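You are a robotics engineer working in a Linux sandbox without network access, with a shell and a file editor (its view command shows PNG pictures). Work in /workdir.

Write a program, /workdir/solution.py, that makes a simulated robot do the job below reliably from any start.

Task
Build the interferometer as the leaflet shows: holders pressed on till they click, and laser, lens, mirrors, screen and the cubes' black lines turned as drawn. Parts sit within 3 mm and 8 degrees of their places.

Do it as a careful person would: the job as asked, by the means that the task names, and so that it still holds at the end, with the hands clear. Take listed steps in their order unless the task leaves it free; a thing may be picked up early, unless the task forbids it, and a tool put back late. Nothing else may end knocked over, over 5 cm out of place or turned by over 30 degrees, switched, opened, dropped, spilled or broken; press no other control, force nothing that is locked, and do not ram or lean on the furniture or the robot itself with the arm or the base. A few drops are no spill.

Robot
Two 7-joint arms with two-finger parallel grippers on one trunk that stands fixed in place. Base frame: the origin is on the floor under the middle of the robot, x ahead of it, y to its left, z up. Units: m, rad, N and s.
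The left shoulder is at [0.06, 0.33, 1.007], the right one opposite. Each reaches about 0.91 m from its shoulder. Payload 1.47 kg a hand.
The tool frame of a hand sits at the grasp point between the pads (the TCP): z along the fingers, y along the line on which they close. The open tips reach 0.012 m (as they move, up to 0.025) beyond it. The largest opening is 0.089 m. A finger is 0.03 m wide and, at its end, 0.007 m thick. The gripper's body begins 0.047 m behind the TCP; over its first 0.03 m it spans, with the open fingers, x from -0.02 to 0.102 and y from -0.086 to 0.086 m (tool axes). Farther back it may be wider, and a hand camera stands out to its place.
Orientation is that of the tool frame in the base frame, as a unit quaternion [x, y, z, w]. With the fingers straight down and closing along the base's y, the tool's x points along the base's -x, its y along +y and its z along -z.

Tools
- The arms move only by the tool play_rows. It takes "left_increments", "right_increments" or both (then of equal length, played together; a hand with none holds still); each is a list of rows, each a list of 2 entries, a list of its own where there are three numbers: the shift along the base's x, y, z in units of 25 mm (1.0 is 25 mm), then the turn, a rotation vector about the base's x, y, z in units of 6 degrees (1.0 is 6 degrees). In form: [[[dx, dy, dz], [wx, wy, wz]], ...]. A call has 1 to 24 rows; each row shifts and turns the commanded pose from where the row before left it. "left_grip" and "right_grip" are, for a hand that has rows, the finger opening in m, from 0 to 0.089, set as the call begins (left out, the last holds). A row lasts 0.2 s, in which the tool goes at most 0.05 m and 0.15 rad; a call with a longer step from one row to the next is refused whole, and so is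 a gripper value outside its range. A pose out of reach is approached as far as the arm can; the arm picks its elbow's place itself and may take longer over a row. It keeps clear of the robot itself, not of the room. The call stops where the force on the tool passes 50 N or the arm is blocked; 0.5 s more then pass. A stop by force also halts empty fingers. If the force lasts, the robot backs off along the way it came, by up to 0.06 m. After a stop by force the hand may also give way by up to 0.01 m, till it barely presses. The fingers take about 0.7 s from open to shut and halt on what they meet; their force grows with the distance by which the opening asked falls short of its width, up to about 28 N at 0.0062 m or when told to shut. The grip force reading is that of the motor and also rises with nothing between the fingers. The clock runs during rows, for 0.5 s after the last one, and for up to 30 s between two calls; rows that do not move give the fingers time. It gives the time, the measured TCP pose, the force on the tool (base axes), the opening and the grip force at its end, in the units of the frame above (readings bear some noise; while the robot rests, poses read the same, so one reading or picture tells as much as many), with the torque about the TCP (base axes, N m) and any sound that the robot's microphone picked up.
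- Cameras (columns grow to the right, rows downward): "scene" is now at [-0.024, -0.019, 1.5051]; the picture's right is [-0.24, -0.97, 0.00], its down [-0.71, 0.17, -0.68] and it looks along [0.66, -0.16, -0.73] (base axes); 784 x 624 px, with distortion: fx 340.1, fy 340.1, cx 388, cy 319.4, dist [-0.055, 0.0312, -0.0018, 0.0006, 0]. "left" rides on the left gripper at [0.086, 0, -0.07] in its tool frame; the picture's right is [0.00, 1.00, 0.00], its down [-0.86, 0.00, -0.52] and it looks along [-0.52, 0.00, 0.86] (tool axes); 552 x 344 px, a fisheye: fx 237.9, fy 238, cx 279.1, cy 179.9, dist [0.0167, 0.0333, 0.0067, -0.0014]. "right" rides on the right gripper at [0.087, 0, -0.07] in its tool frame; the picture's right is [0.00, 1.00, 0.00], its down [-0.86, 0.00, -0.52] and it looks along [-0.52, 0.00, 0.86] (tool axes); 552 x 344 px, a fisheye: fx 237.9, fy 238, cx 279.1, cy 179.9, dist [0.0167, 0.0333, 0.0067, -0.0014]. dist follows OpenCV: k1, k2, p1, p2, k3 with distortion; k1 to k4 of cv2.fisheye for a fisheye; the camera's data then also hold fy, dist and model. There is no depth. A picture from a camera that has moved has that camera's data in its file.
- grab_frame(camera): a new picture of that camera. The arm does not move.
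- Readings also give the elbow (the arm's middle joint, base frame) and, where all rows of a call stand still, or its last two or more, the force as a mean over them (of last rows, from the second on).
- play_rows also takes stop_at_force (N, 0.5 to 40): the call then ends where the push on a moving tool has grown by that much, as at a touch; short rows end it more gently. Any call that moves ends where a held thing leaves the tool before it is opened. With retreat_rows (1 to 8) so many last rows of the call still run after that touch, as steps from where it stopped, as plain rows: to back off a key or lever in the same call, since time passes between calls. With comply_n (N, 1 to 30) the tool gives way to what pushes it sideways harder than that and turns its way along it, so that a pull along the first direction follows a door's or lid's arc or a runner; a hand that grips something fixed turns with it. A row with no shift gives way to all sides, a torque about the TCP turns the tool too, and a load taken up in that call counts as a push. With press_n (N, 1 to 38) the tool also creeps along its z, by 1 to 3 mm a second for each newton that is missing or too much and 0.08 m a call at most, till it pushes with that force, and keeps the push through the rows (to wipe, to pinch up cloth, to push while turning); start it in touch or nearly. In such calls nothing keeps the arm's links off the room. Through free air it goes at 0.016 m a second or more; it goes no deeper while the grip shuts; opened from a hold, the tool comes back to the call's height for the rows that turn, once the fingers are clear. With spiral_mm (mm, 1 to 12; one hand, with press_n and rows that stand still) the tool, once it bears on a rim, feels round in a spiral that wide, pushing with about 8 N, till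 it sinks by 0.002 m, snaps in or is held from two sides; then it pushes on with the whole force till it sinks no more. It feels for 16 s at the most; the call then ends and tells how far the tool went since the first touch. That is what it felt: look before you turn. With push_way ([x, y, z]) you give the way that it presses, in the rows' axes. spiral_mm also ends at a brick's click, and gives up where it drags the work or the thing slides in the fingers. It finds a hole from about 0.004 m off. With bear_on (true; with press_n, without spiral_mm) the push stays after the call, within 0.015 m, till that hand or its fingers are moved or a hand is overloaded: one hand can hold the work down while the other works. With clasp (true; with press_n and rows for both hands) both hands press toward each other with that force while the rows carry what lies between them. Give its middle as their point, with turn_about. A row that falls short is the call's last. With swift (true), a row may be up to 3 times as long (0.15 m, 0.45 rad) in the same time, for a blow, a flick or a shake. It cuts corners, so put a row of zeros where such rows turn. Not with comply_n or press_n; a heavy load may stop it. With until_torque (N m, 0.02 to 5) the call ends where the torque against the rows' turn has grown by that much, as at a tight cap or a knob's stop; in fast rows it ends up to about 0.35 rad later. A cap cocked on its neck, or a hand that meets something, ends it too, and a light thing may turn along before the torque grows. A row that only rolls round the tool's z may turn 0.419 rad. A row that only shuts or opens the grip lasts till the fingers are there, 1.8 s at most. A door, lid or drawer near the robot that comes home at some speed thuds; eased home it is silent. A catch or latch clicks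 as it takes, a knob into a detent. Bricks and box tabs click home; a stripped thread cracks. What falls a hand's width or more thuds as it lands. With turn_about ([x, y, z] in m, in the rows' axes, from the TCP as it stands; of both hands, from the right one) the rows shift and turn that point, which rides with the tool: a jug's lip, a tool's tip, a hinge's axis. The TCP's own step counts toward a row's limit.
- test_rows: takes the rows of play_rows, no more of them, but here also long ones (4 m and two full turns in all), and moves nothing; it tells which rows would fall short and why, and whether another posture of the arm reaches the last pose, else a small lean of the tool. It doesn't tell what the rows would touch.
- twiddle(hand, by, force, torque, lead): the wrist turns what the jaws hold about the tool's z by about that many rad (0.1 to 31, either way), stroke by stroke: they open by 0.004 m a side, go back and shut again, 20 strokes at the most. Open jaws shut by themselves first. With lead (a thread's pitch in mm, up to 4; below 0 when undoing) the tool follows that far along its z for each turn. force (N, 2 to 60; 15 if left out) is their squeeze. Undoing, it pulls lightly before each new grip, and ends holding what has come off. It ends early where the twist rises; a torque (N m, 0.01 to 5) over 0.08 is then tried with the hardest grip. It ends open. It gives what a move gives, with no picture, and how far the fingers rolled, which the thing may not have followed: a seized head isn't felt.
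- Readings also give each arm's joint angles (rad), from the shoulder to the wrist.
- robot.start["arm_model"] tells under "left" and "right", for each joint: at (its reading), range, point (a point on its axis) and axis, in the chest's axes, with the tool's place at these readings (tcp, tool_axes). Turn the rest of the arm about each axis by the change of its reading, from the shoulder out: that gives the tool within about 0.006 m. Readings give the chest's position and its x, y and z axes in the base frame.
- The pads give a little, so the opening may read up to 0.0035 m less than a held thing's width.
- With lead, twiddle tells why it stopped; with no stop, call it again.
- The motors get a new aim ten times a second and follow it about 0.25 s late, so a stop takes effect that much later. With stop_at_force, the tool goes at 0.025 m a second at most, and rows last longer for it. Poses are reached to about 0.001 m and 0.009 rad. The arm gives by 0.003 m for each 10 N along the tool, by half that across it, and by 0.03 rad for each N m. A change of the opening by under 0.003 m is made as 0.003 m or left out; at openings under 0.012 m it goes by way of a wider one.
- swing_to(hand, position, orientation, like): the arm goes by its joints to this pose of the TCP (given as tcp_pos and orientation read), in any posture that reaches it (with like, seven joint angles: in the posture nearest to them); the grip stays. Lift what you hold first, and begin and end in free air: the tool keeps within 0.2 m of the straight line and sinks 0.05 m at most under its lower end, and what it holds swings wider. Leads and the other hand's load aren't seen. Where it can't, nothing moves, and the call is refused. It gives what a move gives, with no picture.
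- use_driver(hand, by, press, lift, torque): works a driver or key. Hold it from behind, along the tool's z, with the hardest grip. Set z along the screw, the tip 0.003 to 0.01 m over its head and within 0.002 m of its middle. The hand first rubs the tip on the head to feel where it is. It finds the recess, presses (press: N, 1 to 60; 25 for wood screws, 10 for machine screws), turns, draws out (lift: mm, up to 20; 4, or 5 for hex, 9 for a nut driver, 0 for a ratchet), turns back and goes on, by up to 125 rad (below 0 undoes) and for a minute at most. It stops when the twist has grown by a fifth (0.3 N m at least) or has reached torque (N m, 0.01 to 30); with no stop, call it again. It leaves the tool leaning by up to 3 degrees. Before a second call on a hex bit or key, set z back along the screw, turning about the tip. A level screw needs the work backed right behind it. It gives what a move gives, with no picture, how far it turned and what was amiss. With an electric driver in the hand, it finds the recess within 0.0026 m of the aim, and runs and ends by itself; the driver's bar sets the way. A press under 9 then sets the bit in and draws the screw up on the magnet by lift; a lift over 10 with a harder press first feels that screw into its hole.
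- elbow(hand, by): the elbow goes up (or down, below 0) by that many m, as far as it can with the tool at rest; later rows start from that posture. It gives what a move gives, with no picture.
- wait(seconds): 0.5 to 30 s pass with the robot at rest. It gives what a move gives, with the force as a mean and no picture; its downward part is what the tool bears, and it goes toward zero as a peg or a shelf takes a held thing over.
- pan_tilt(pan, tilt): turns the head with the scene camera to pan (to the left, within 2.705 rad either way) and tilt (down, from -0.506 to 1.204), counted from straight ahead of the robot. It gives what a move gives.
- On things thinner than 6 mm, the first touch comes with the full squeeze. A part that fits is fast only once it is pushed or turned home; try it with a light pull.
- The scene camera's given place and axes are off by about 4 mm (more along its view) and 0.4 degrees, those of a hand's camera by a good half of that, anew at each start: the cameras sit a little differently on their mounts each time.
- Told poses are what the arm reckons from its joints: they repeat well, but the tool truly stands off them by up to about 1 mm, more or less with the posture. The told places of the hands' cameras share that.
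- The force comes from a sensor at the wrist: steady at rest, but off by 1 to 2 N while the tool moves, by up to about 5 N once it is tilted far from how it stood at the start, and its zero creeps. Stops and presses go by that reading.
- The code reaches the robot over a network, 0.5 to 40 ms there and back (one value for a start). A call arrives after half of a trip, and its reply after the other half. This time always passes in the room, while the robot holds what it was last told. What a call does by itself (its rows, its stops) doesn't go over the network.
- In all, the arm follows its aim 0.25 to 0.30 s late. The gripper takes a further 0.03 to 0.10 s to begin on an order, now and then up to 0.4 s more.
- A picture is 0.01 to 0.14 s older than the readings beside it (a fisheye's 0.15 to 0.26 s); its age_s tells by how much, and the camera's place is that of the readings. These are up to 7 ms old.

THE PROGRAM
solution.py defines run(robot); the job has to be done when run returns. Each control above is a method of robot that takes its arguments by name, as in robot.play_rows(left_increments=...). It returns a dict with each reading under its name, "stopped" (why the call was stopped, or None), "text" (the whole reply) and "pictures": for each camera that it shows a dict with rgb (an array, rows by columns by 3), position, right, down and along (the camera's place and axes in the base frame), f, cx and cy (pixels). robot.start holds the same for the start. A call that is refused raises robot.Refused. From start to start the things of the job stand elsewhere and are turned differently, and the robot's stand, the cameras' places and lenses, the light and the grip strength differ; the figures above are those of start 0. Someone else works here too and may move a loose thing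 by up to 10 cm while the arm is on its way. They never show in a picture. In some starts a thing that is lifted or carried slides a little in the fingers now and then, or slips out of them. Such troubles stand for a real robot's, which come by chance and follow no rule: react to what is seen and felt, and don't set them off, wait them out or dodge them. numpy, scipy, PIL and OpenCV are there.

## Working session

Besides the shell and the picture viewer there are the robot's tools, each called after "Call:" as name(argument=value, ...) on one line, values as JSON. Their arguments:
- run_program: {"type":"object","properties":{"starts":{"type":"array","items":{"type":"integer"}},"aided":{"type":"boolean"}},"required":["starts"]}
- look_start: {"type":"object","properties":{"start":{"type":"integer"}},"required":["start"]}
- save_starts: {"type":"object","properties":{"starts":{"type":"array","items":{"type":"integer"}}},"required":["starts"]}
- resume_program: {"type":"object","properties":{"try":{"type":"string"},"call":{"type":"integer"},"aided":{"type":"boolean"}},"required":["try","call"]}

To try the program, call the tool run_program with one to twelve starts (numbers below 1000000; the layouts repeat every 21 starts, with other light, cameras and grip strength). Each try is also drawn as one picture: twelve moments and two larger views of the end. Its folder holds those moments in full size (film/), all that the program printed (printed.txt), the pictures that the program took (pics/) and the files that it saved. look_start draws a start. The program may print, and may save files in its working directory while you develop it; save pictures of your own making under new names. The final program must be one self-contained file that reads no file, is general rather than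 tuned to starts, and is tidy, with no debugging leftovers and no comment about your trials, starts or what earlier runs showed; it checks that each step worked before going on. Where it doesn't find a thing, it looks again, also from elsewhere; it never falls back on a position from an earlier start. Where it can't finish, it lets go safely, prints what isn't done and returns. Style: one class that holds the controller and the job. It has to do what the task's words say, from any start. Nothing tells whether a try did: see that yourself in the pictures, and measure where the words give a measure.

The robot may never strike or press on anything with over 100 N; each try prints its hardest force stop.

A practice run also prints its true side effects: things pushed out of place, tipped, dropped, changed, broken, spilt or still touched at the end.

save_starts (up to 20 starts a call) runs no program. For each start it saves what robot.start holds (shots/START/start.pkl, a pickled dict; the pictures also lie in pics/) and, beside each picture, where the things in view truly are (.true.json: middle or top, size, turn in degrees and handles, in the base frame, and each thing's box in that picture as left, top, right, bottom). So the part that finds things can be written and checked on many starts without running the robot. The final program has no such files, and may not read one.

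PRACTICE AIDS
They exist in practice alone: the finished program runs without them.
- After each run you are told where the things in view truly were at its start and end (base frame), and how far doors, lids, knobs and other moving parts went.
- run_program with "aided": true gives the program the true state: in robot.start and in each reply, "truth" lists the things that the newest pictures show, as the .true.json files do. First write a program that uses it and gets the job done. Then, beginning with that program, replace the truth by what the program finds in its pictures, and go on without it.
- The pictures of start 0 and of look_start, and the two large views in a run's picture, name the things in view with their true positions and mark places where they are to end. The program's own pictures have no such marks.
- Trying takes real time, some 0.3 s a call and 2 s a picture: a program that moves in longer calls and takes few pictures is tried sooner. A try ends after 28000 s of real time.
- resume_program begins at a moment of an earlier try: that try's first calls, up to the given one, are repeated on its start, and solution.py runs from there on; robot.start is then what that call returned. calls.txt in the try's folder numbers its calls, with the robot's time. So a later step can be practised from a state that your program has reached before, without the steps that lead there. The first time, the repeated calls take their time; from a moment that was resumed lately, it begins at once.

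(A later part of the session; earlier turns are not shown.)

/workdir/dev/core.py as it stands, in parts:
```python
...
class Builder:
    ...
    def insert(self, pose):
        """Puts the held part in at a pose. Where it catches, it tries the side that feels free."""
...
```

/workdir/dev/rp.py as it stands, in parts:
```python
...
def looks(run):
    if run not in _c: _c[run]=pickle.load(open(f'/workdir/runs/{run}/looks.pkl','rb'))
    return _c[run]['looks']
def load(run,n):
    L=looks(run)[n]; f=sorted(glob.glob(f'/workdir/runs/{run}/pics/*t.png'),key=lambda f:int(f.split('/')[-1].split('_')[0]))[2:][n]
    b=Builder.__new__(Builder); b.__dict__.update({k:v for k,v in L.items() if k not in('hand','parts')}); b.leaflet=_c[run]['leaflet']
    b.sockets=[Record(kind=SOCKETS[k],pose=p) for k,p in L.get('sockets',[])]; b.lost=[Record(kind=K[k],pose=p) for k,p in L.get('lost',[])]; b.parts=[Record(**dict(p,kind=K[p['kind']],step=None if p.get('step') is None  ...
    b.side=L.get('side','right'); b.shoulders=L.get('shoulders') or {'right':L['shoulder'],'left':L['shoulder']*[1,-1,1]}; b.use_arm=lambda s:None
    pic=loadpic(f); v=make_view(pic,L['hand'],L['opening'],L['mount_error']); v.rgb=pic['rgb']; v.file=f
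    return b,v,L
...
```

Call:
run_program(starts=[120,121,122,123,124,125,126,127,128,129])

```text
start 120: the program ran to its end; ended at 885 s after 484 calls; force stops 0; side effects: none; picture: runs/042_start120/film.png
truly, at the start (base frame, m): breadboard middle [0.702, -0.244, 0.752], turned -103.0 degrees; laser cradle middle [0.719, 0.055, 0.773], turned -93.0 degrees; lens post middle [0.714, -0.035, 0.785], turned -93.0 degrees; cube table middle [0.57, -0.027, 0.773], turned -93.0 degrees; kinematic mount middle [0.652, -0.031, 0.783], turned -93.0 degrees; kinematic mount middle [0.657, 0.058, 0.783], turned -93.0 degrees; cube table middle [0.786, -0.038, 0.773], turned -93.0 degrees; screen clip middle [0.575, 0.063, 0.775], turned -93.0 degrees; laser module middle [0.506, -0.32, 0.752], turned -116.0 degrees; beam splitter cube middle [0.538, -0.156, 0.752], turned -96.0 degrees; mirror slide middle [0.557, -0.594, 0.763], turned -93.0 degrees; beam splitter cube middle [0.52, -0.255, 0.752], turned -73.0 degrees; mirror slide middle [0.622, -0.598, 0.763], turned -93.0 degrees; viewing screen middle [0.687, -0.601, 0.77], turned -93.0 degrees; click-on post holder middle [0.503, -0.45, 0.761], turned -62.0 degrees; click-on post holder middle [0.591, -0.461, 0.761], turned -97.0 degrees
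truly, at the end (base frame, m): breadboard middle [0.702, -0.244, 0.752], turned -103.0 degrees; laser cradle middle [0.653, -0.117, 0.797], turned -103.0 degrees; lens post middle [0.635, -0.191, 0.809], turned -13.0 degrees; cube table middle [0.619, -0.264, 0.797], turned -13.0 degrees; kinematic mount middle [0.594, -0.342, 0.807], turned 122.0 degrees; kinematic mount middle [0.699, -0.276, 0.807], turned -57.0 degrees; cube table middle [0.675, -0.353, 0.797], turned -13.0 degrees; screen clip middle [0.748, -0.371, 0.799], turned -104.0 degrees; laser module middle [0.651, -0.122, 0.832], turned -103.0 degrees; beam splitter cube middle [0.675, -0.353, 0.832], turned -103.0 degrees; mirror slide middle [0.602, -0.337, 0.838], turned 122.0 degrees; beam splitter cube middle [0.619, -0.264, 0.832], turned 77.0 degrees; mirror slide middle [0.692, -0.28, 0.838], turned -58.0 degrees; viewing screen middle [0.748, -0.37, 0.845], turned -104.0 degrees; click-on post holder middle [0.652, -0.118, 0.778], turned -17.0 degrees; click-on post holder middle [0.619, -0.264, 0.778], turned -84.0 degrees
the holder for the screen: it is not where it was
real 1893 s, cpu 104 s, calls 484

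start 121: the program ran to its end; ended at 866 s after 492 calls; force stops 2, the hardest at 50 N; side effects: none; picture: runs/042_start121/film.png
truly, at the start (base frame, m): breadboard middle [0.691, -0.275, 0.752], turned -100.0 degrees; laser cradle middle [0.721, 0.015, 0.773], turned -94.0 degrees; lens post middle [0.714, -0.075, 0.785], turned -94.0 degrees; cube table middle [0.571, -0.064, 0.773], turned -94.0 degrees; kinematic mount middle [0.653, -0.07, 0.783], turned -94.0 degrees; kinematic mount middle [0.659, 0.02, 0.783], turned -94.0 degrees; cube table middle [0.786, -0.08, 0.773], turned -94.0 degrees; screen clip middle [0.578, 0.026, 0.775], turned -94.0 degrees; laser module middle [0.508, -0.332, 0.752], turned -96.0 degrees; beam splitter cube middle [0.523, -0.132, 0.752], turned -107.0 degrees; mirror slide middle [0.543, -0.63, 0.763], turned -94.0 degrees; beam splitter cube middle [0.529, -0.216, 0.752], turned -79.0 degrees; mirror slide middle [0.608, -0.635, 0.763], turned -94.0 degrees; viewing screen middle [0.673, -0.64, 0.77], turned -94.0 degrees; click-on post holder middle [0.522, -0.467, 0.761], turned -69.0 degrees; click-on post holder middle [0.632, -0.475, 0.761], turned -92.0 degrees
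truly, at the end (base frame, m): breadboard middle [0.691, -0.275, 0.752], turned -100.0 degrees; laser cradle middle [0.635, -0.151, 0.797], turned -100.0 degrees; lens post middle [0.622, -0.225, 0.809], turned -10.0 degrees; cube table middle [0.609, -0.299, 0.797], turned -9.0 degrees; kinematic mount middle [0.589, -0.378, 0.807], turned 125.0 degrees; kinematic mount middle [0.689, -0.307, 0.807], turned -53.0 degrees; cube table middle [0.67, -0.386, 0.797], turned -10.0 degrees; screen clip middle [0.743, -0.398, 0.799], turned -101.0 degrees; laser module middle [0.634, -0.156, 0.832], turned -100.0 degrees; beam splitter cube middle [0.67, -0.386, 0.832], turned -100.0 degrees; mirror slide middle [0.596, -0.373, 0.838], turned 125.0 degrees; beam splitter cube middle [0.609, -0.299, 0.832], turned 80.0 degrees; mirror slide middle [0.683, -0.312, 0.838], turned -54.0 degrees; viewing screen middle [0.744, -0.398, 0.845], turned -101.0 degrees; click-on post holder middle [0.635, -0.151, 0.778], turned -19.0 degrees; click-on post holder middle [0.609, -0.299, 0.778], turned -79.0 degrees
the screen for the screen: it does not sit as drawn
real 1817 s, cpu 81 s, calls 492

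start 122: the program ran to its end; ended at 809 s after 468 calls; force stops 1, the hardest at 50 N; side effects: none; picture: runs/042_start122/film.png
truly, at the start (base frame, m): breadboard middle [0.705, -0.262, 0.752], turned -100.0 degrees; laser cradle middle [0.72, 0.037, 0.773], turned -95.0 degrees; lens post middle [0.712, -0.052, 0.785], turned -95.0 degrees; cube table middle [0.568, -0.039, 0.773], turned -95.0 degrees; kinematic mount middle [0.65, -0.047, 0.783], turned -95.0 degrees; kinematic mount middle [0.658, 0.043, 0.783], turned -95.0 degrees; cube table middle [0.783, -0.059, 0.773], turned -95.0 degrees; screen clip middle [0.576, 0.05, 0.775], turned -95.0 degrees; laser module middle [0.524, -0.306, 0.752], turned -101.0 degrees; beam splitter cube middle [0.558, -0.133, 0.752], turned -96.0 degrees; mirror slide middle [0.532, -0.605, 0.763], turned -95.0 degrees; beam splitter cube middle [0.503, -0.202, 0.752], turned -108.0 degrees; mirror slide middle [0.597, -0.611, 0.763], turned -95.0 degrees; viewing screen middle [0.661, -0.617, 0.77], turned -95.0 degrees; click-on post holder middle [0.517, -0.408, 0.761], turned -118.0 degrees; click-on post holder middle [0.568, -0.454, 0.761], turned -98.0 degrees
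truly, at the end (base frame, m): breadboard middle [0.705, -0.262, 0.752], turned -100.0 degrees; laser cradle middle [0.649, -0.139, 0.797], turned -99.0 degrees; lens post middle [0.636, -0.213, 0.809], turned -9.0 degrees; cube table middle [0.623, -0.286, 0.797], turned -9.0 degrees; kinematic mount middle [0.603, -0.365, 0.807], turned 126.0 degrees; kinematic mount middle [0.704, -0.294, 0.807], turned -55.0 degrees; cube table middle [0.684, -0.373, 0.797], turned -9.0 degrees; screen clip middle [0.758, -0.386, 0.799], turned -99.0 degrees; laser module middle [0.647, -0.143, 0.832], turned -99.0 degrees; beam splitter cube middle [0.684, -0.373, 0.832], turned -100.0 degrees; mirror slide middle [0.611, -0.361, 0.838], turned 126.0 degrees; beam splitter cube middle [0.623, -0.286, 0.832], turned -100.0 degrees; mirror slide middle [0.697, -0.299, 0.838], turned -55.0 degrees; viewing screen middle [0.759, -0.386, 0.845], turned -100.0 degrees; click-on post holder middle [0.648, -0.139, 0.778], turned -89.0 degrees; click-on post holder middle [0.623, -0.286, 0.778], turned -79.0 degrees
real 1781 s, cpu 74 s, calls 468

start 123: the program ran to its end; ended at 933 s after 515 calls; force stops 1, the hardest at 50 N; side effects: none; picture: runs/042_start123/film.png
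truly, at the start (base frame, m): breadboard middle [0.719, -0.187, 0.752], turned -97.0 degrees; laser cradle middle [0.71, 0.107, 0.773], turned -89.0 degrees; lens post middle [0.713, 0.017, 0.785], turned -89.0 degrees; cube table middle [0.569, 0.013, 0.773], turned -89.0 degrees; kinematic mount middle [0.651, 0.015, 0.783], turned -89.0 degrees; kinematic mount middle [0.648, 0.105, 0.783], turned -89.0 degrees; cube table middle [0.785, 0.018, 0.773], turned -89.0 degrees; screen clip middle [0.566, 0.103, 0.775], turned -89.0 degrees; laser module middle [0.535, -0.274, 0.752], turned -55.0 degrees; beam splitter cube middle [0.528, -0.06, 0.752], turned -103.0 degrees; mirror slide middle [0.598, -0.553, 0.763], turned -89.0 degrees; beam splitter cube middle [0.525, -0.188, 0.752], turned -64.0 degrees; mirror slide middle [0.663, -0.552, 0.763], turned -89.0 degrees; viewing screen middle [0.728, -0.55, 0.77], turned -89.0 degrees; click-on post holder middle [0.541, -0.403, 0.761], turned -92.0 degrees; click-on post holder middle [0.638, -0.397, 0.761], turned -87.0 degrees
truly, at the end (base frame, m): breadboard middle [0.719, -0.187, 0.752], turned -97.0 degrees; laser cradle middle [0.657, -0.065, 0.797], turned -97.0 degrees; lens post middle [0.647, -0.14, 0.809], turned -7.0 degrees; cube table middle [0.638, -0.214, 0.797], turned -7.0 degrees; kinematic mount middle [0.621, -0.294, 0.807], turned 128.0 degrees; kinematic mount middle [0.719, -0.219, 0.807], turned -56.0 degrees; cube table middle [0.702, -0.298, 0.797], turned -7.0 degrees; screen clip middle [0.777, -0.308, 0.799], turned -98.0 degrees; laser module middle [0.656, -0.07, 0.832], turned -97.0 degrees; beam splitter cube middle [0.702, -0.299, 0.833], turned -98.0 degrees; mirror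 slide middle [0.628, -0.288, 0.838], turned 128.0 degrees; beam splitter cube middle [0.637, -0.214, 0.832], turned -97.0 degrees; mirror slide middle [0.712, -0.223, 0.838], turned -56.0 degrees; viewing screen middle [0.777, -0.307, 0.845], turned -98.0 degrees; click-on post holder middle [0.657, -0.065, 0.778], turned -42.0 degrees; click-on post holder middle [0.638, -0.214, 0.778], turned -66.0 degrees
the holder for the screen: it is not where it was
the screen for the screen: it does not sit as drawn
real 2040 s, cpu 145 s, calls 515

start 124: the program ran to its end; ended at 850 s after 505 calls; force stops 0; side effects: none; picture: runs/042_start124/film.png
truly, at the start (base frame, m): breadboard middle [0.638, -0.353, 0.752], turned -108.0 degrees; laser cradle middle [0.721, -0.056, 0.773], turned -102.0 degrees; lens post middle [0.702, -0.144, 0.785], turned -102.0 degrees; cube table middle [0.561, -0.114, 0.773], turned -102.0 degrees; kinematic mount middle [0.641, -0.131, 0.783], turned -102.0 degrees; kinematic mount middle [0.66, -0.043, 0.783], turned -102.0 degrees; cube table middle [0.772, -0.159, 0.773], turned -102.0 degrees; screen clip middle [0.58, -0.026, 0.775], turned -102.0 degrees; laser module middle [0.479, -0.36, 0.752], turned -102.0 degrees; beam splitter cube middle [0.494, -0.242, 0.752], turned -120.0 degrees; mirror slide middle [0.457, -0.671, 0.763], turned -102.0 degrees; beam splitter cube middle [0.475, -0.282, 0.752], turned -99.0 degrees; mirror slide middle [0.52, -0.685, 0.763], turned -102.0 degrees; viewing screen middle [0.584, -0.699, 0.77], turned -102.0 degrees; click-on post holder middle [0.452, -0.517, 0.761], turned -99.0 degrees; click-on post holder middle [0.528, -0.545, 0.761], turned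 -110.0 degrees
truly, at the end (base frame, m): breadboard middle [0.638, -0.353, 0.752], turned -108.0 degrees; laser cradle middle [0.6, -0.222, 0.797], turned -108.0 degrees; lens post middle [0.576, -0.294, 0.809], turned -19.0 degrees; cube table middle [0.553, -0.365, 0.797], turned -18.0 degrees; kinematic mount middle [0.522, -0.44, 0.807], turned 117.0 degrees; kinematic mount middle [0.633, -0.384, 0.807], turned -65.0 degrees; cube table middle [0.602, -0.459, 0.797], turned -109.0 degrees; screen clip middle [0.673, -0.482, 0.799], turned -110.0 degrees; laser module middle [0.598, -0.227, 0.832], turned -108.0 degrees; beam splitter cube middle [0.601, -0.459, 0.832], turned -108.0 degrees; mirror slide middle [0.53, -0.436, 0.838], turned 117.0 degrees; beam splitter cube middle [0.554, -0.364, 0.832], turned -108.0 degrees; mirror slide middle [0.625, -0.388, 0.838], turned -65.0 degrees; viewing screen middle [0.673, -0.482, 0.845], turned -110.0 degrees; click-on post holder middle [0.6, -0.222, 0.778], turned -52.0 degrees; click-on post holder middle [0.553, -0.365, 0.778], turned -96.0 degrees
real 1974 s, cpu 75 s, calls 505

start 125: the program ran to its end; ended at 2987 s after 904 calls; force stops 0; side effects: mz lens on the floor; picture: runs/042_start125/film.png
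truly, at the start (base frame, m): breadboard middle [0.736, -0.255, 0.752], turned -104.0 degrees; laser cradle middle [0.76, 0.041, 0.773], turned -94.0 degrees; lens post middle [0.755, -0.048, 0.785], turned -94.0 degrees; cube table middle [0.611, -0.04, 0.773], turned -94.0 degrees; kinematic mount middle [0.693, -0.045, 0.783], turned -94.0 degrees; kinematic mount middle [0.699, 0.045, 0.783], turned -94.0 degrees; cube table middle [0.827, -0.053, 0.773], turned -94.0 degrees; screen clip middle [0.617, 0.05, 0.775], turned -94.0 degrees; laser module middle [0.549, -0.343, 0.752], turned -127.0 degrees; beam splitter cube middle [0.558, -0.16, 0.752], turned -88.0 degrees; mirror slide middle [0.592, -0.606, 0.763], turned -94.0 degrees; beam splitter cube middle [0.548, -0.279, 0.752], turned -105.0 degrees; mirror slide middle [0.656, -0.61, 0.763], turned -94.0 degrees; viewing screen middle [0.721, -0.614, 0.77], turned -94.0 degrees; click-on post holder middle [0.538, -0.45, 0.761], turned -66.0 degrees; click-on post holder middle [0.627, -0.471, 0.761], turned -117.0 degrees
truly, at the end (base frame, m): breadboard middle [0.736, -0.255, 0.752], turned -104.0 degrees; laser cradle middle [0.688, -0.127, 0.797], turned -104.0 degrees; lens post middle [0.018, -1.275, 0.006], turned 88.0 degrees; cube table middle [0.611, -0.04, 0.773], turned -94.0 degrees; kinematic mount middle [0.694, -0.045, 0.783], turned -94.0 degrees; kinematic mount middle [0.699, 0.045, 0.783], turned -94.0 degrees; cube table middle [0.827, -0.053, 0.773], turned -94.0 degrees; screen clip middle [0.781, -0.382, 0.799], turned -104.0 degrees; laser module middle [0.549, -0.343, 0.752], turned -127.0 degrees; beam splitter cube middle [0.558, -0.16, 0.752], turned -88.0 degrees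; mirror slide middle [0.592, -0.606, 0.763], turned -94.0 degrees; beam splitter cube middle [0.548, -0.279, 0.752], turned -105.0 degrees; mirror slide middle [0.656, -0.61, 0.763], turned -94.0 degrees; viewing screen middle [0.721, -0.614, 0.77], turned -94.0 degrees; click-on post holder middle [0.688, -0.128, 0.778], turned -23.0 degrees; click-on post holder middle [0.652, -0.274, 0.778], turned -106.0 degrees
the holder for the far mirror: stopped in row 17 (right hand): the held thing left the tool; the commanded pose is now the measured one
the lens post for the lens: stopped in row 7 (right hand): the held thing left the tool; the commanded pose is now the measured one
the lens post for the lens: it is not where it was
the lens post for the lens: stopped in row 20 (right hand): the held thing left the tool; the commanded pose is now the measured one
the lens post for the lens: none was found that can be taken
the lens post for the lens: none was found that can be taken
the lens post for the lens: none was found that can be taken
the lens post for the lens: none was found that can be taken
not done: the lens post for the lens
not done: the cube table for the second cube
not done: the cube table for the first cube
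not done: the kinematic mount for the far mirror
not done: the kinematic mount for the near mirror
not done: the beam splitter cube for the second cube
not done: the beam splitter cube for the first cube
not done: the laser for the laser
not done: the screen for the screen
not done: the mirror slide for the far mirror
not done: the mirror slide for the near mirror
real 4888 s, cpu 2007 s, calls 904

start 126: the program ran to its end; ended at 867 s after 504 calls; force stops 1, the hardest at 50 N; side effects: none; picture: runs/042_start126/film.png
truly, at the start (base frame, m): breadboard middle [0.693, -0.217, 0.752], turned -93.0 degrees; laser cradle middle [0.728, 0.07, 0.773], turned -92.0 degrees; lens post middle [0.725, -0.02, 0.785], turned -92.0 degrees; cube table middle [0.581, -0.016, 0.773], turned -92.0 degrees; kinematic mount middle [0.663, -0.019, 0.783], turned -92.0 degrees; kinematic mount middle [0.666, 0.071, 0.783], turned -92.0 degrees; cube table middle [0.797, -0.023, 0.773], turned -92.0 degrees; screen clip middle [0.584, 0.074, 0.775], turned -92.0 degrees; laser module middle [0.534, -0.364, 0.752], turned -71.0 degrees; beam splitter cube middle [0.548, -0.116, 0.752], turned -84.0 degrees; mirror slide middle [0.579, -0.583, 0.763], turned -92.0 degrees; beam splitter cube middle [0.542, -0.288, 0.752], turned -84.0 degrees; mirror slide middle [0.644, -0.585, 0.763], turned -92.0 degrees; viewing screen middle [0.709, -0.587, 0.77], turned -92.0 degrees; click-on post holder middle [0.547, -0.431, 0.761], turned -79.0 degrees; click-on post holder middle [0.605, -0.407, 0.761], turned -75.0 degrees
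truly, at the end (base frame, m): breadboard middle [0.692, -0.217, 0.752], turned -93.0 degrees; laser cradle middle [0.622, -0.101, 0.797], turned -94.0 degrees; lens post middle [0.618, -0.176, 0.809], turned -3.0 degrees; cube table middle [0.614, -0.25, 0.797], turned -3.0 degrees; kinematic mount middle [0.603, -0.331, 0.807], turned 132.0 degrees; kinematic mount middle [0.695, -0.249, 0.807], turned -50.0 degrees; cube table middle [0.684, -0.329, 0.797], turned -3.0 degrees; screen clip middle [0.759, -0.334, 0.799], turned -94.0 degrees; laser module middle [0.622, -0.105, 0.832], turned -94.0 degrees; beam splitter cube middle [0.684, -0.329, 0.832], turned -93.0 degrees; mirror slide middle [0.609, -0.325, 0.838], turned 132.0 degrees; beam splitter cube middle [0.614, -0.25, 0.832], turned -93.0 degrees; mirror slide middle [0.689, -0.255, 0.838], turned -51.0 degrees; viewing screen middle [0.759, -0.334, 0.845], turned -94.0 degrees; click-on post holder middle [0.622, -0.101, 0.778], turned -18.0 degrees; click-on post holder middle [0.614, -0.25, 0.778], turned -111.0 degrees
the screen for the screen: it does not sit as drawn
real 1887 s, cpu 75 s, calls 504

start 127: the program ran to its end; ended at 1106 s after 576 calls; force stops 0; side effects: none; picture: runs/042_start127/film.png
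truly, at the start (base frame, m): breadboard middle [0.734, -0.159, 0.752], turned -93.0 degrees; laser cradle middle [0.707, 0.138, 0.773], turned -84.0 degrees; lens post middle [0.717, 0.048, 0.785], turned -84.0 degrees; cube table middle [0.573, 0.033, 0.773], turned -84.0 degrees; kinematic mount middle [0.655, 0.042, 0.783], turned -84.0 degrees; kinematic mount middle [0.646, 0.131, 0.783], turned -84.0 degrees; cube table middle [0.788, 0.055, 0.773], turned -84.0 degrees; screen clip middle [0.564, 0.123, 0.775], turned -84.0 degrees; laser module middle [0.569, -0.284, 0.752], turned -95.0 degrees; beam splitter cube middle [0.551, -0.099, 0.752], turned -56.0 degrees; mirror slide middle [0.646, -0.529, 0.763], turned -84.0 degrees; beam splitter cube middle [0.569, -0.211, 0.752], turned -94.0 degrees; mirror slide middle [0.711, -0.522, 0.763], turned -84.0 degrees; viewing screen middle [0.776, -0.516, 0.77], turned -84.0 degrees; click-on post holder middle [0.628, -0.373, 0.761], turned -111.0 degrees; click-on post holder middle [0.688, -0.363, 0.761], turned -84.0 degrees
truly, at the end (base frame, m): breadboard middle [0.734, -0.159, 0.752], turned -93.0 degrees; laser cradle middle [0.663, -0.043, 0.797], turned -93.0 degrees; lens post middle [0.659, -0.117, 0.809], turned -3.0 degrees; cube table middle [0.656, -0.192, 0.797], turned -3.0 degrees; kinematic mount middle [0.646, -0.274, 0.807], turned 133.0 degrees; kinematic mount middle [0.738, -0.19, 0.807], turned -51.0 degrees; cube table middle [0.727, -0.271, 0.797], turned -3.0 degrees; screen clip middle [0.802, -0.274, 0.799], turned 85.0 degrees; laser module middle [0.663, -0.048, 0.832], turned -93.0 degrees; beam splitter cube middle [0.727, -0.271, 0.832], turned -93.0 degrees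; mirror slide middle [0.653, -0.267, 0.838], turned 132.0 degrees; beam splitter cube middle [0.656, -0.192, 0.832], turned -92.0 degrees; mirror slide middle [0.731, -0.196, 0.838], turned -51.0 degrees; viewing screen middle [0.802, -0.274, 0.845], turned -95.0 degrees; click-on post holder middle [0.659, -0.118, 0.778], turned -79.0 degrees; click-on post holder middle [0.653, -0.268, 0.778], turned -76.0 degrees
the screen clip for the screen: stopped in row 5 (right hand): the held thing left the tool; the commanded pose is now the measured one
the kinematic mount for the near mirror: stopped in row 5 (right hand): the held thing left the tool; the commanded pose is now the measured one
real 2334 s, cpu 223 s, calls 576

start 128: the program ran to its end; ended at 971 s after 531 calls; force stops 0; side effects: none; picture: runs/042_start128/film.png
truly, at the start (base frame, m): breadboard middle [0.705, -0.244, 0.752], turned -90.0 degrees; laser cradle middle [0.752, 0.04, 0.773], turned -94.0 degrees; lens post middle [0.746, -0.05, 0.785], turned -94.0 degrees; cube table middle [0.602, -0.04, 0.773], turned -94.0 degrees; kinematic mount middle [0.684, -0.045, 0.783], turned -94.0 degrees; kinematic mount middle [0.691, 0.044, 0.783], turned -94.0 degrees; cube table middle [0.818, -0.055, 0.773], turned -94.0 degrees; screen clip middle [0.609, 0.05, 0.775], turned -94.0 degrees; laser module middle [0.542, -0.328, 0.752], turned -86.0 degrees; beam splitter cube middle [0.551, -0.14, 0.752], turned -93.0 degrees; mirror slide middle [0.577, -0.606, 0.763], turned -94.0 degrees; beam splitter cube middle [0.544, -0.186, 0.752], turned -94.0 degrees; mirror slide middle [0.642, -0.611, 0.763], turned -94.0 degrees; viewing screen middle [0.707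, -0.616, 0.77], turned -94.0 degrees; click-on post holder middle [0.574, -0.443, 0.761], turned -84.0 degrees; click-on post holder middle [0.633, -0.439, 0.761], turned -78.0 degrees
truly, at the end (base frame, m): breadboard middle [0.705, -0.244, 0.752], turned -90.0 degrees; laser cradle middle [0.629, -0.131, 0.797], turned -90.0 degrees; lens post middle [0.628, -0.206, 0.809], turned 0.0 degrees; cube table middle [0.628, -0.281, 0.797], turned -90.0 degrees; kinematic mount middle [0.621, -0.362, 0.807], turned 133.0 degrees; kinematic mount middle [0.709, -0.275, 0.807], turned -43.0 degrees; cube table middle [0.703, -0.357, 0.797], turned -179.0 degrees; screen clip middle [0.777, -0.357, 0.799], turned -91.0 degrees; laser module middle [0.629, -0.136, 0.832], turned -90.0 degrees; beam splitter cube middle [0.703, -0.357, 0.832], turned -90.0 degrees; mirror slide middle [0.628, -0.356, 0.838], turned 134.0 degrees; beam splitter cube middle [0.628, -0.281, 0.832], turned -90.0 degrees; mirror slide middle [0.703, -0.282, 0.838], turned -42.0 degrees; viewing screen middle [0.777, -0.358, 0.845], turned -91.0 degrees; click-on post holder middle [0.629, -0.131, 0.778], turned -49.0 degrees; click-on post holder middle [0.628, -0.281, 0.778], turned -52.0 degrees
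the holder for the second cube: it is not where it was
the lens post for the lens: it is not where it was
the screen for the screen: it does not sit as drawn
the mirror slide for the near mirror: it is not where it was
real 2051 s, cpu 128 s, calls 531

start 129: the program ran to its end; ended at 799 s after 451 calls; force stops 0; side effects: none; picture: runs/042_start129/film.png
truly, at the start (base frame, m): breadboard middle [0.742, -0.148, 0.752], turned -86.0 degrees; laser cradle middle [0.71, 0.162, 0.773], turned -85.0 degrees; lens post middle [0.718, 0.072, 0.785], turned -85.0 degrees; cube table middle [0.575, 0.059, 0.773], turned -85.0 degrees; kinematic mount middle [0.657, 0.066, 0.783], turned -85.0 degrees; kinematic mount middle [0.649, 0.156, 0.783], turned -85.0 degrees; cube table middle [0.79, 0.078, 0.773], turned -85.0 degrees; screen clip middle [0.567, 0.149, 0.775], turned -85.0 degrees; laser module middle [0.598, -0.237, 0.752], turned -93.0 degrees; beam splitter cube middle [0.583, -0.073, 0.752], turned -120.0 degrees; mirror slide middle [0.641, -0.504, 0.763], turned -85.0 degrees; beam splitter cube middle [0.565, -0.134, 0.752], turned -71.0 degrees; mirror slide middle [0.705, -0.499, 0.763], turned -85.0 degrees; viewing screen middle [0.77, -0.493, 0.77], turned -85.0 degrees; click-on post holder middle [0.564, -0.336, 0.761], turned -63.0 degrees; click-on post holder middle [0.631, -0.359, 0.761], turned -52.0 degrees
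truly, at the end (base frame, m): breadboard middle [0.742, -0.148, 0.752], turned -86.0 degrees; laser cradle middle [0.656, -0.042, 0.797], turned -86.0 degrees; lens post middle [0.662, -0.117, 0.809], turned 4.0 degrees; cube table middle [0.749, -0.26, 0.797], turned -86.0 degrees; kinematic mount middle [0.668, -0.273, 0.807], turned 140.0 degrees; kinematic mount middle [0.749, -0.179, 0.807], turned -43.0 degrees; cube table middle [0.668, -0.192, 0.797], turned 4.0 degrees; screen clip middle [0.823, -0.255, 0.799], turned -85.0 degrees; laser module middle [0.657, -0.047, 0.832], turned -85.0 degrees; beam splitter cube middle [0.749, -0.261, 0.832], turned 95.0 degrees; mirror slide middle [0.674, -0.267, 0.838], turned 140.0 degrees; beam splitter cube middle [0.668, -0.192, 0.832], turned -86.0 degrees; mirror slide middle [0.743, -0.186, 0.838], turned -43.0 degrees; viewing screen middle [0.823, -0.255, 0.845], turned -86.0 degrees; click-on post holder middle [0.657, -0.042, 0.778], turned -35.0 degrees; click-on post holder middle [0.668, -0.192, 0.778], turned -80.0 degrees
real 1751 s, cpu 84 s, calls 451
```

```bash
cd /workdir && for s in runs/042_start*; do echo "-- $s"; grep -h NUDGE $s/log.txt | awk '{k=$2; if($3==0) printf "\n%s:",k; printf " [%s%s %s %s]", ($4=="True"?"":"FAIL "), ($6>1?"L":""), $8, $9} END{print ""}' | tr -d '[' | tr ']' ';' | grep -v '^$' | paste -sd' '; done
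```

```text
-- runs/042_start120
lens:  -0.1 0.0;;  0.1 -0.1;; beam:  -0.7 -0.1;;  -0.5 0.3;;  -0.0 0.1;;  -0.1 0.2;; beam:  -0.3 -0.2;;  -0.2 0.1;;  -0.4 -0.3;;  -0.5 -0.4;; laser:  -0.5 0.2;;  -0.7 0.2;; screen:  -0.6 1.0;;  0.1 0.9;; mirror:  0.7 -0.3;;  0.1 -0.5;;  0.2 -1.7;; L -0.4 -0.1;; mirror:  -0.1 -0.0;;  0.1 0.4;;  -0.1 0.7;;  -0.1 0.8;;
-- runs/042_start121
lens:  -0.8 0.2;;  -0.4 0.0;; beam:  -0.9 -0.1;;  -0.2 -0.5;;  -0.4 -0.1;;  -0.6 -0.2;; beam:  0.5 -0.5;;  -0.2 -0.3;;  -0.0 -0.7;;  0.1 -0.2;; laser:  0.5 0.4;;  0.6 0.3;; screen: FAIL L 0.7 -1.2;; screen:  0.6 -1.4;; mirror:  0.3 -0.6;;  0.3 -1.1;;  0.2 -1.5;;  0.5 -1.3;; mirror:  0.2 0.9;;  0.5 0.5;;  0.4 1.1;;  -0.1 0.9;;
-- runs/042_start122
lens:  0.2 -0.3;;  0.2 -0.2;; beam:  -0.5 0.7;;  0.2 0.4;;  -0.0 0.5;;  0.1 0.4;; beam:  -0.7 -0.4;;  -0.5 -0.3;;  -0.4 -0.4;;  -0.1 0.1;; laser:  0.1 0.3;;  0.4 0.0;; screen:  0.4 0.3;;  1.0 -0.2;; mirror:  0.5 -0.6;;  0.5 -0.9;; L -0.5 -0.6;;  0.1 -0.5;; mirror:  0.3 -0.0;;  -0.2 -0.2;;  -0.0 0.4;;  -0.0 0.1;;
-- runs/042_start123
lens:  0.1 -0.0;;  0.1 -0.1;; beam:  -0.6 2.1;;  -0.4 1.4;;  -0.2 0.9;;  -0.8 0.9;; beam:  0.2 0.3;;  0.2 0.2;;  -0.4 -0.2;;  -0.1 0.0;; laser:  0.4 -0.1;;  0.8 -0.1;; screen:  0.1 -0.9;; FAIL L -0.2 -0.0;; screen:  -0.2 -0.2;; mirror:  -0.1 -0.0;;  0.0 -0.3;;  0.3 -0.2;;  -0.1 0.4;; mirror:  0.2 0.3;;  0.2 -0.3;;  -0.3 0.0;;  0.1 0.4;;
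-- runs/042_start124
lens:  -0.2 -0.3;;  -0.2 -0.3;; beam:  -0.1 -0.2;;  -0.5 -0.2;;  -0.3 -0.1;;  -0.3 -0.1;; beam:  -0.7 0.1;;  0.4 -0.3;;  -0.4 -0.2;;  0.1 -0.4;; laser:  0.4 0.6;;  0.2 -0.3;; screen:  -0.1 0.5;;  -0.0 0.5;; mirror:  0.5 0.8;;  0.5 1.2;;  0.1 0.2;;  0.5 0.6;; mirror:  -0.1 -0.5;;  -0.2 -0.3;;  0.1 -0.2;;  -0.0 0.4;;
-- runs/042_start125

-- runs/042_start126
lens:  0.0 -0.1;;  -0.0 -0.0;; beam:  -0.6 -2.2;;  -0.1 -2.1;;  -0.7 -1.8;;  -0.1 -1.6;; beam:  0.2 0.1;;  0.3 -0.0;;  0.4 0.1;;  0.4 0.1;; laser:  -0.3 -0.0;;  -0.3 0.6;; screen:  0.6 -2.0;; FAIL L -0.7 0.3;; screen:  0.8 -0.4;; mirror:  0.1 -0.8;;  0.1 -1.0;;  0.2 -1.2;;  0.1 -1.3;; mirror:  -0.2 0.1;;  0.2 0.7;;  -0.1 0.4;;  0.3 0.8;;
-- runs/042_start127
lens:  0.3 0.3;;  0.2 0.3;; beam:  0.2 -2.7;;  0.2 -2.0;;  0.3 -1.9;;  -0.1 -1.8;; beam:  -0.4 0.3;;  0.0 0.3;;  -0.1 0.4;;  0.1 -0.0;; laser:  1.1 -0.2;;  0.4 0.2;; screen:  0.4 -1.3;;  0.2 -1.3;; mirror:  1.4 0.8;;  0.5 -0.4;;  0.2 -0.3;;  0.2 -1.1;; mirror:  0.1 0.2;;  0.1 0.5;;  0.1 0.8;;  0.1 0.5;;
-- runs/042_start128
lens:  0.2 0.2;;  0.1 0.1;; beam:  -0.2 -0.5;;  0.3 -0.2;;  0.4 -0.2;;  0.8 0.1;; beam:  -0.2 0.4;;  -0.1 0.1;;  0.1 0.2;;  -0.3 -0.1;; laser:  0.3 -0.3;;  0.0 -0.3;; screen: FAIL L 0.3 -0.8;; screen:  0.5 -1.2;; mirror:  -0.3 -0.3;;  0.7 -0.9;;  0.5 -0.2;; L -0.2 -0.2;; mirror:  0.2 0.9;;  -0.2 1.5;;  -0.3 1.1;;  0.0 1.1;;
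-- runs/042_start129
lens:  0.2 0.0;;  0.2 -0.1;; beam:  0.5 0.2;;  0.4 -0.1;;  0.3 -0.2;;  0.4 -0.3;; beam:  -0.0 -0.1;;  0.0 0.0;;  0.1 -0.1;;  0.0 -0.2;; laser:  -0.1 -0.5;;  0.2 -0.6;; screen:  -0.1 -0.2;;  0.3 -0.3;; mirror:  0.4 0.1;;  0.0 -0.7;;  -0.1 -0.2;;  0.2 -0.7;; mirror:  -0.0 0.5;;  0.1 0.4;;  0.0 0.5;;  -0.1 0.7;;
```

```bash
cd /workdir && grep -n -v "^  #\|board (\|locate " runs/042_start125/log.txt | sed -n '/lens post@/,$p' | head -70 | cut -c1-170; grep -n -B3 -A2 "left the tool" runs/042_start125/log.txt | cut -c1-220 | tail -32
```

```text
293:== lens post@lens
294:- approach
299:    plan lean 18 width 33.5 cost 2.4 
300:- take
303:- carry
305:!! ['lens post@lens', 'carry'] stopped in row 7 (right hand): the held thing left the tool; the commanded pose is now the measured one
306:- recover
308:== lens post@lens
309:- approach
310:- find
323:    anyhow 0.36 at [600 -138 752] up [0.39 0.90 0.18]
336:    anyhow 0.42 at [600 -138 752] up [0.39 0.90 0.18]
337:    found at [600 -138 752] up [0.39 0.90 0.18]
357:!! ['lens post@lens', 'approach'] it is not where it was
358:- recover
360:== lens post@lens
361:- approach
362:- find
375:    anyhow 0.43 at [599 -139 753] up [0.39 0.90 0.18]
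376:    found at [599 -139 753] up [0.39 0.90 0.18]
389:    plan lean 6 width 80.5 cost 29.0 STOPOVER right w81 [520 -475 746] up [0.0 1.0 0.0]
390:- take
394:- set_down
398:    grip change [-0.2 -0.2 0.5] contact [0.3 0.0 0.4]
401:- release
404:== lens post@lens
405:- approach
406:- find
417:    anyhow 0.58 at [557 -527 746] up [0.01 1.00 -0.01]
418:    found at [557 -527 746] up [0.01 1.00 -0.01]
422:    plan lean 1 width 33.5 cost 15.8 STOPOVER right w34 [635 -710 746] up [0.0 1.0 0.0]
423:- take
426:- set_down
430:    grip change [0.0 0.4 0.9] contact [0.1 0.3 -0.2]
434:- release
437:== laser cradle@laser
438:- approach
444:    plan lean 30 width 58.0 cost 4.9 
445:- take
449:- carry
453:    grip change [0.2 0.1 -0.2] contact [-0.1 -0.0 -0.3]
455:- insert
460:- centre
462:- release
467:- check
469:== screen clip@screen
470:- approach
475:    plan lean 10 width 58.0 cost 1.3 
476:- take
480:- carry
485:    grip change [0.1 -0.2 -0.2] contact [-0.0 -0.1 0.5]
487:- insert
493:- centre
495:- release
500:- check
502:== lens post@lens
503:- approach
504:- find
514:    anyhow 0.55 at [580 -742 745] up [-0.02 1.00 0.03]
515:    found at [580 -742 745] up [-0.02 1.00 0.03]
520:    plan lean 58 width 33.5 cost 6.6 
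521:- take
527:- carry
529:!! ['lens post@lens', 'carry'] stopped in row 20 (right hand): the held thing left the tool; the commanded pose is now the measured one
530:- recover
535:== lens post@lens
536:- approach
537:- find
547:    anyhow 0.11 at [599 -507 840] up [0.42 0.85 -0.32]
557:    anyhow 0.10 at [732 -622 802] up [0.25 -0.36 0.90]
101-  #61 t133 12 [694.5 -457.4 770.3] e [-1.1 0.0 -55.3] F [-0.1 0.0 -0.1] M [-0.02 -0.02 0.00] w39.2 T Q [-19 49 10 79 -10 53 15]    
102-  #62 t134 3 [694.5 -457.5 770.3] e [-0.4 0.3 -0.8] F [-0.1 -0.1 0.0] M [-0.01 -0.02 0.00] w24.3  Q [-19 49 10 79 -10 53 15]    
103-- carry
104:  #63 t139 17 [724.3 -291.0 831.6] e [29.4 166.8 60.5] F [-0.5 0.4 1.5] M [-0.02 0.00 0.00] w15.1  Q [-7 49 17 69 -14 64 9] stopped in row 17 (right hand): the held thing left the tool   
105:!! ['holder@far mirror', 'carry'] stopped in row 17 (right hand): the held thing left the tool; the commanded pose is now the measured one
106-- recover
107-  #64 t140 4 [724.8 -291.0 864.7] e [0.5 0.0 33.1] F [-0.1 0.1 -0.2] M [-0.02 -0.02 -0.01] w15.1  Q [-7 47 17 67 -13 68 8]    
--
301-  #175 t377 12 [751.4 -47.5 820.2] e [0.2 0.1 -50.5] F [0.9 1.0 0.2] M [-0.16 0.13 -0.06] w48.1 T Q [21 55 5 64 -17 47 37]    
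302-  #176 t379 3 [751.6 -47.9 820.6] e [0.5 0.1 0.1] F [0.9 0.8 0.2] M [-0.13 0.10 -0.05] w32.7  Q [21 55 6 63 -16 47 36]    
303-- carry
304:  #177 t381 21 [741.9 -65.5 914.6] e [-9.2 -17.5 94.1] F [0.7 0.9 -0.1] M [-0.13 0.09 -0.04] w24.0  Q [17 44 9 68 -14 53 23] stopped in row 7 (right hand): the held thing left the tool   
305:!! ['lens post@lens', 'carry'] stopped in row 7 (right hand): the held thing left the tool; the commanded pose is now the measured one
306-- recover
307-  #178 t382 2 [741.9 -65.5 914.6] e [0.0 0.0 0.0] F [0.8 1.2 -0.1] M [-0.17 0.10 -0.06] w24.0  Q [17 44 9 68 -14 53 23]    
--
525-  #300 t729 2 [569.5 -748.7 766.3] e [-0.2 0.6 -0.6] F [1.7 5.1 1.6] M [-0.51 0.31 -0.46] w47.3  Q [-75 59 29 83 45 52 -121]    
526-  #301 t731 3 [569.3 -748.8 766.4] e [-0.1 0.3 0.0] F [1.5 4.6 2.2] M [-0.51 0.30 -0.46] w32.7  Q [-76 59 30 83 45 51 -121]    
527-- carry
528:  #302 t735 24 [598.1 -587.4 924.3] e [28.7 161.7 157.9] F [0.1 -0.1 0.4] M [0.01 0.01 -0.01] w23.2  Q [-26 26 1 89 -1 64 -14] heard: thud, thud stopped in row 20 (right hand): the held thing left the tool  THUD 
529:!! ['lens post@lens', 'carry'] stopped in row 20 (right hand): the held thing left the tool; the commanded pose is now the measured one
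530-- recover
531-  #303 t736 2 [598.3 -587.3 924.4] e [0.2 0.1 0.1] F [0.3 0.1 0.4] M [-0.02 0.04 -0.01] w23.2  Q [-26 26 1 89 -1 64 -14] heard: thud  THUD 
```

```bash
cd /workdir && sed -n 502,534p runs/042_start125/log.txt | cut -c1-200 | grep -v "board (" ; python3 - <<'E'
import sys,pickle,glob; sys.path.insert(0,'/workdir/dev')
from core import *
from PIL import Image
D=pickle.load(open('/workdir/runs/042_start125/looks.pkl','rb'))
L=D['looks']; i=[k for k,l in enumerate(L) if l['call']<302][-1]
print(i,L[i]['call']); print((cv2.approxPolyDP(L[i]['bench'],0.01,True)[:,0]*1000).round())
files=sorted(glob.glob('/workdir/runs/042_start125/pics/*right.png'),key=lambda f:int(f.split('/')[-1].split('_')[0]))[1:]
im=Image.new('RGB',(552*3,344*2))
for k,j in enumerate((0,i-4,i-3,i-2,i-1,i)): im.paste(Image.open(files[j]),(k%3*552,k//3*344))
im.save('/workdir/v/f125.png')
E
```

```text
== lens post@lens
- approach
- find
  #286 t686 13 [614.5 -707.3 867.4] e [-164.9 -326.0 -3.0] F [-0.1 0.0 0.2] M [0.00 -0.03 -0.01] w88.8  Q [-39 47 8 65 -7 69 -88]    
  #287 look 67
  #288 t689 12 [551.1 -723.6 870.1] e [-63.4 -16.4 2.5] F [0.8 0.6 0.3] M [-0.10 0.11 -0.04] w88.8  Q [-40 30 -1 94 8 47 -38]    
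  #289 look 68
  #290 t692 10 [610.4 -746.1 868.5] e [59.0 -22.4 -1.5] F [0.5 0.1 0.3] M [-0.03 0.07 -0.01] w88.8  Q [-29 47 -13 67 8 62 17]    
  #291 look 69
  #292 t696 19 [573.7 -733.6 867.4] e [-36.8 12.8 -1.3] F [0.2 0.0 0.4] M [0.00 0.01 -0.01] w88.8  Q [-17 46 -33 73 25 68 121]    
  #293 look 70
    anyhow 0.55 at [580 -742 745] up [-0.02 1.00 0.03]
    found at [580 -742 745] up [-0.02 1.00 0.03]
  #294 t719 24 [571.7 -743.8 869.9] e [-1.8 -10.2 2.3] F [0.0 0.0 0.1] M [-0.01 0.00 -0.01] w47.3  Q [-34 43 -7 71 5 66 -13]    
  #295 t724 23 [571.3 -747.9 796.3] e [0.6 -3.6 -73.6] F [1.8 5.1 1.5] M [-0.49 0.31 -0.46] w47.3  Q [-76 55 30 86 46 51 -119]    
  #296 look 71
    locate lens post 0.68 (-1.3 0.6 0.8 | 0.1 1.5 0.1)
    plan lean 58 width 33.5 cost 6.6 
- take
  #297 t726 2 [569.6 -749.0 797.1] e [-0.9 -0.8 0.9] F [1.5 4.9 1.8] M [-0.50 0.30 -0.44] w47.3  Q [-76 56 30 84 45 53 -119]    
  #298 t728 8 [570.2 -749.1 767.2] e [0.8 0.1 -29.5] F [1.6 5.0 1.6] M [-0.50 0.30 -0.45] w47.3 T Q [-75 59 29 82 45 52 -120]    
  #299 t728 2 [570.2 -749.1 767.4] e [0.9 0.4 1.0] F [1.7 5.1 1.7] M [-0.52 0.30 -0.46] w47.3  Q [-75 59 29 82 45 52 -120]    
  #300 t729 2 [569.5 -748.7 766.3] e [-0.2 0.6 -0.6] F [1.7 5.1 1.6] M [-0.51 0.31 -0.46] w47.3  Q [-75 59 29 83 45 52 -121]    
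  #301 t731 3 [569.3 -748.8 766.4] e [-0.1 0.3 0.0] F [1.5 4.6 2.2] M [-0.51 0.30 -0.46] w32.7  Q [-76 59 30 83 45 51 -121]    
- carry
  #302 t735 24 [598.1 -587.4 924.3] e [28.7 161.7 157.9] F [0.1 -0.1 0.4] M [0.01 0.01 -0.01] w23.2  Q [-26 26 1 89 -1 64 -14] heard: thud, thud stopped in row 20 (right hand): the held thing left the
!! ['lens post@lens', 'carry'] stopped in row 20 (right hand): the held thing left the tool; the commanded pose is now the measured one
- recover
  #303 t736 2 [598.3 -587.3 924.4] e [0.2 0.1 0.1] F [0.3 0.1 0.4] M [-0.02 0.04 -0.01] w23.2  Q [-26 26 1 89 -1 64 -14] heard: thud  THUD 
  #304 t737 2 [598.4 -587.2 924.4] e [0.3 0.2 0.1] F [0.2 0.0 0.5] M [0.00 0.02 -0.01] w23.2  Q [-26 26 1 89 -1 64 -14]    
  #305 t738 2 [598.4 -587.2 924.4] e [0.1 0.1 0.0] F [0.1 0.0 0.3] M [0.00 0.00 -0.01] w23.2  Q [-26 26 1 89 -1 64 -14]    
  #306 t739 2 [598.4 -587.2 924.4] e [0.0 0.0 0.0] F [0.1 0.0 0.4] M [-0.01 0.01 -0.01] w23.2  Q [-26 26 1 89 -1 64 -14]    
71 296
[[ 872. -850.]
 [1019. -670.]
 [1058. -556.]
 [1031.  182.]
 [ 914.  311.]
 [ 887.  323.]
 [ 554.  338.]
 [ 482. -835.]]
```

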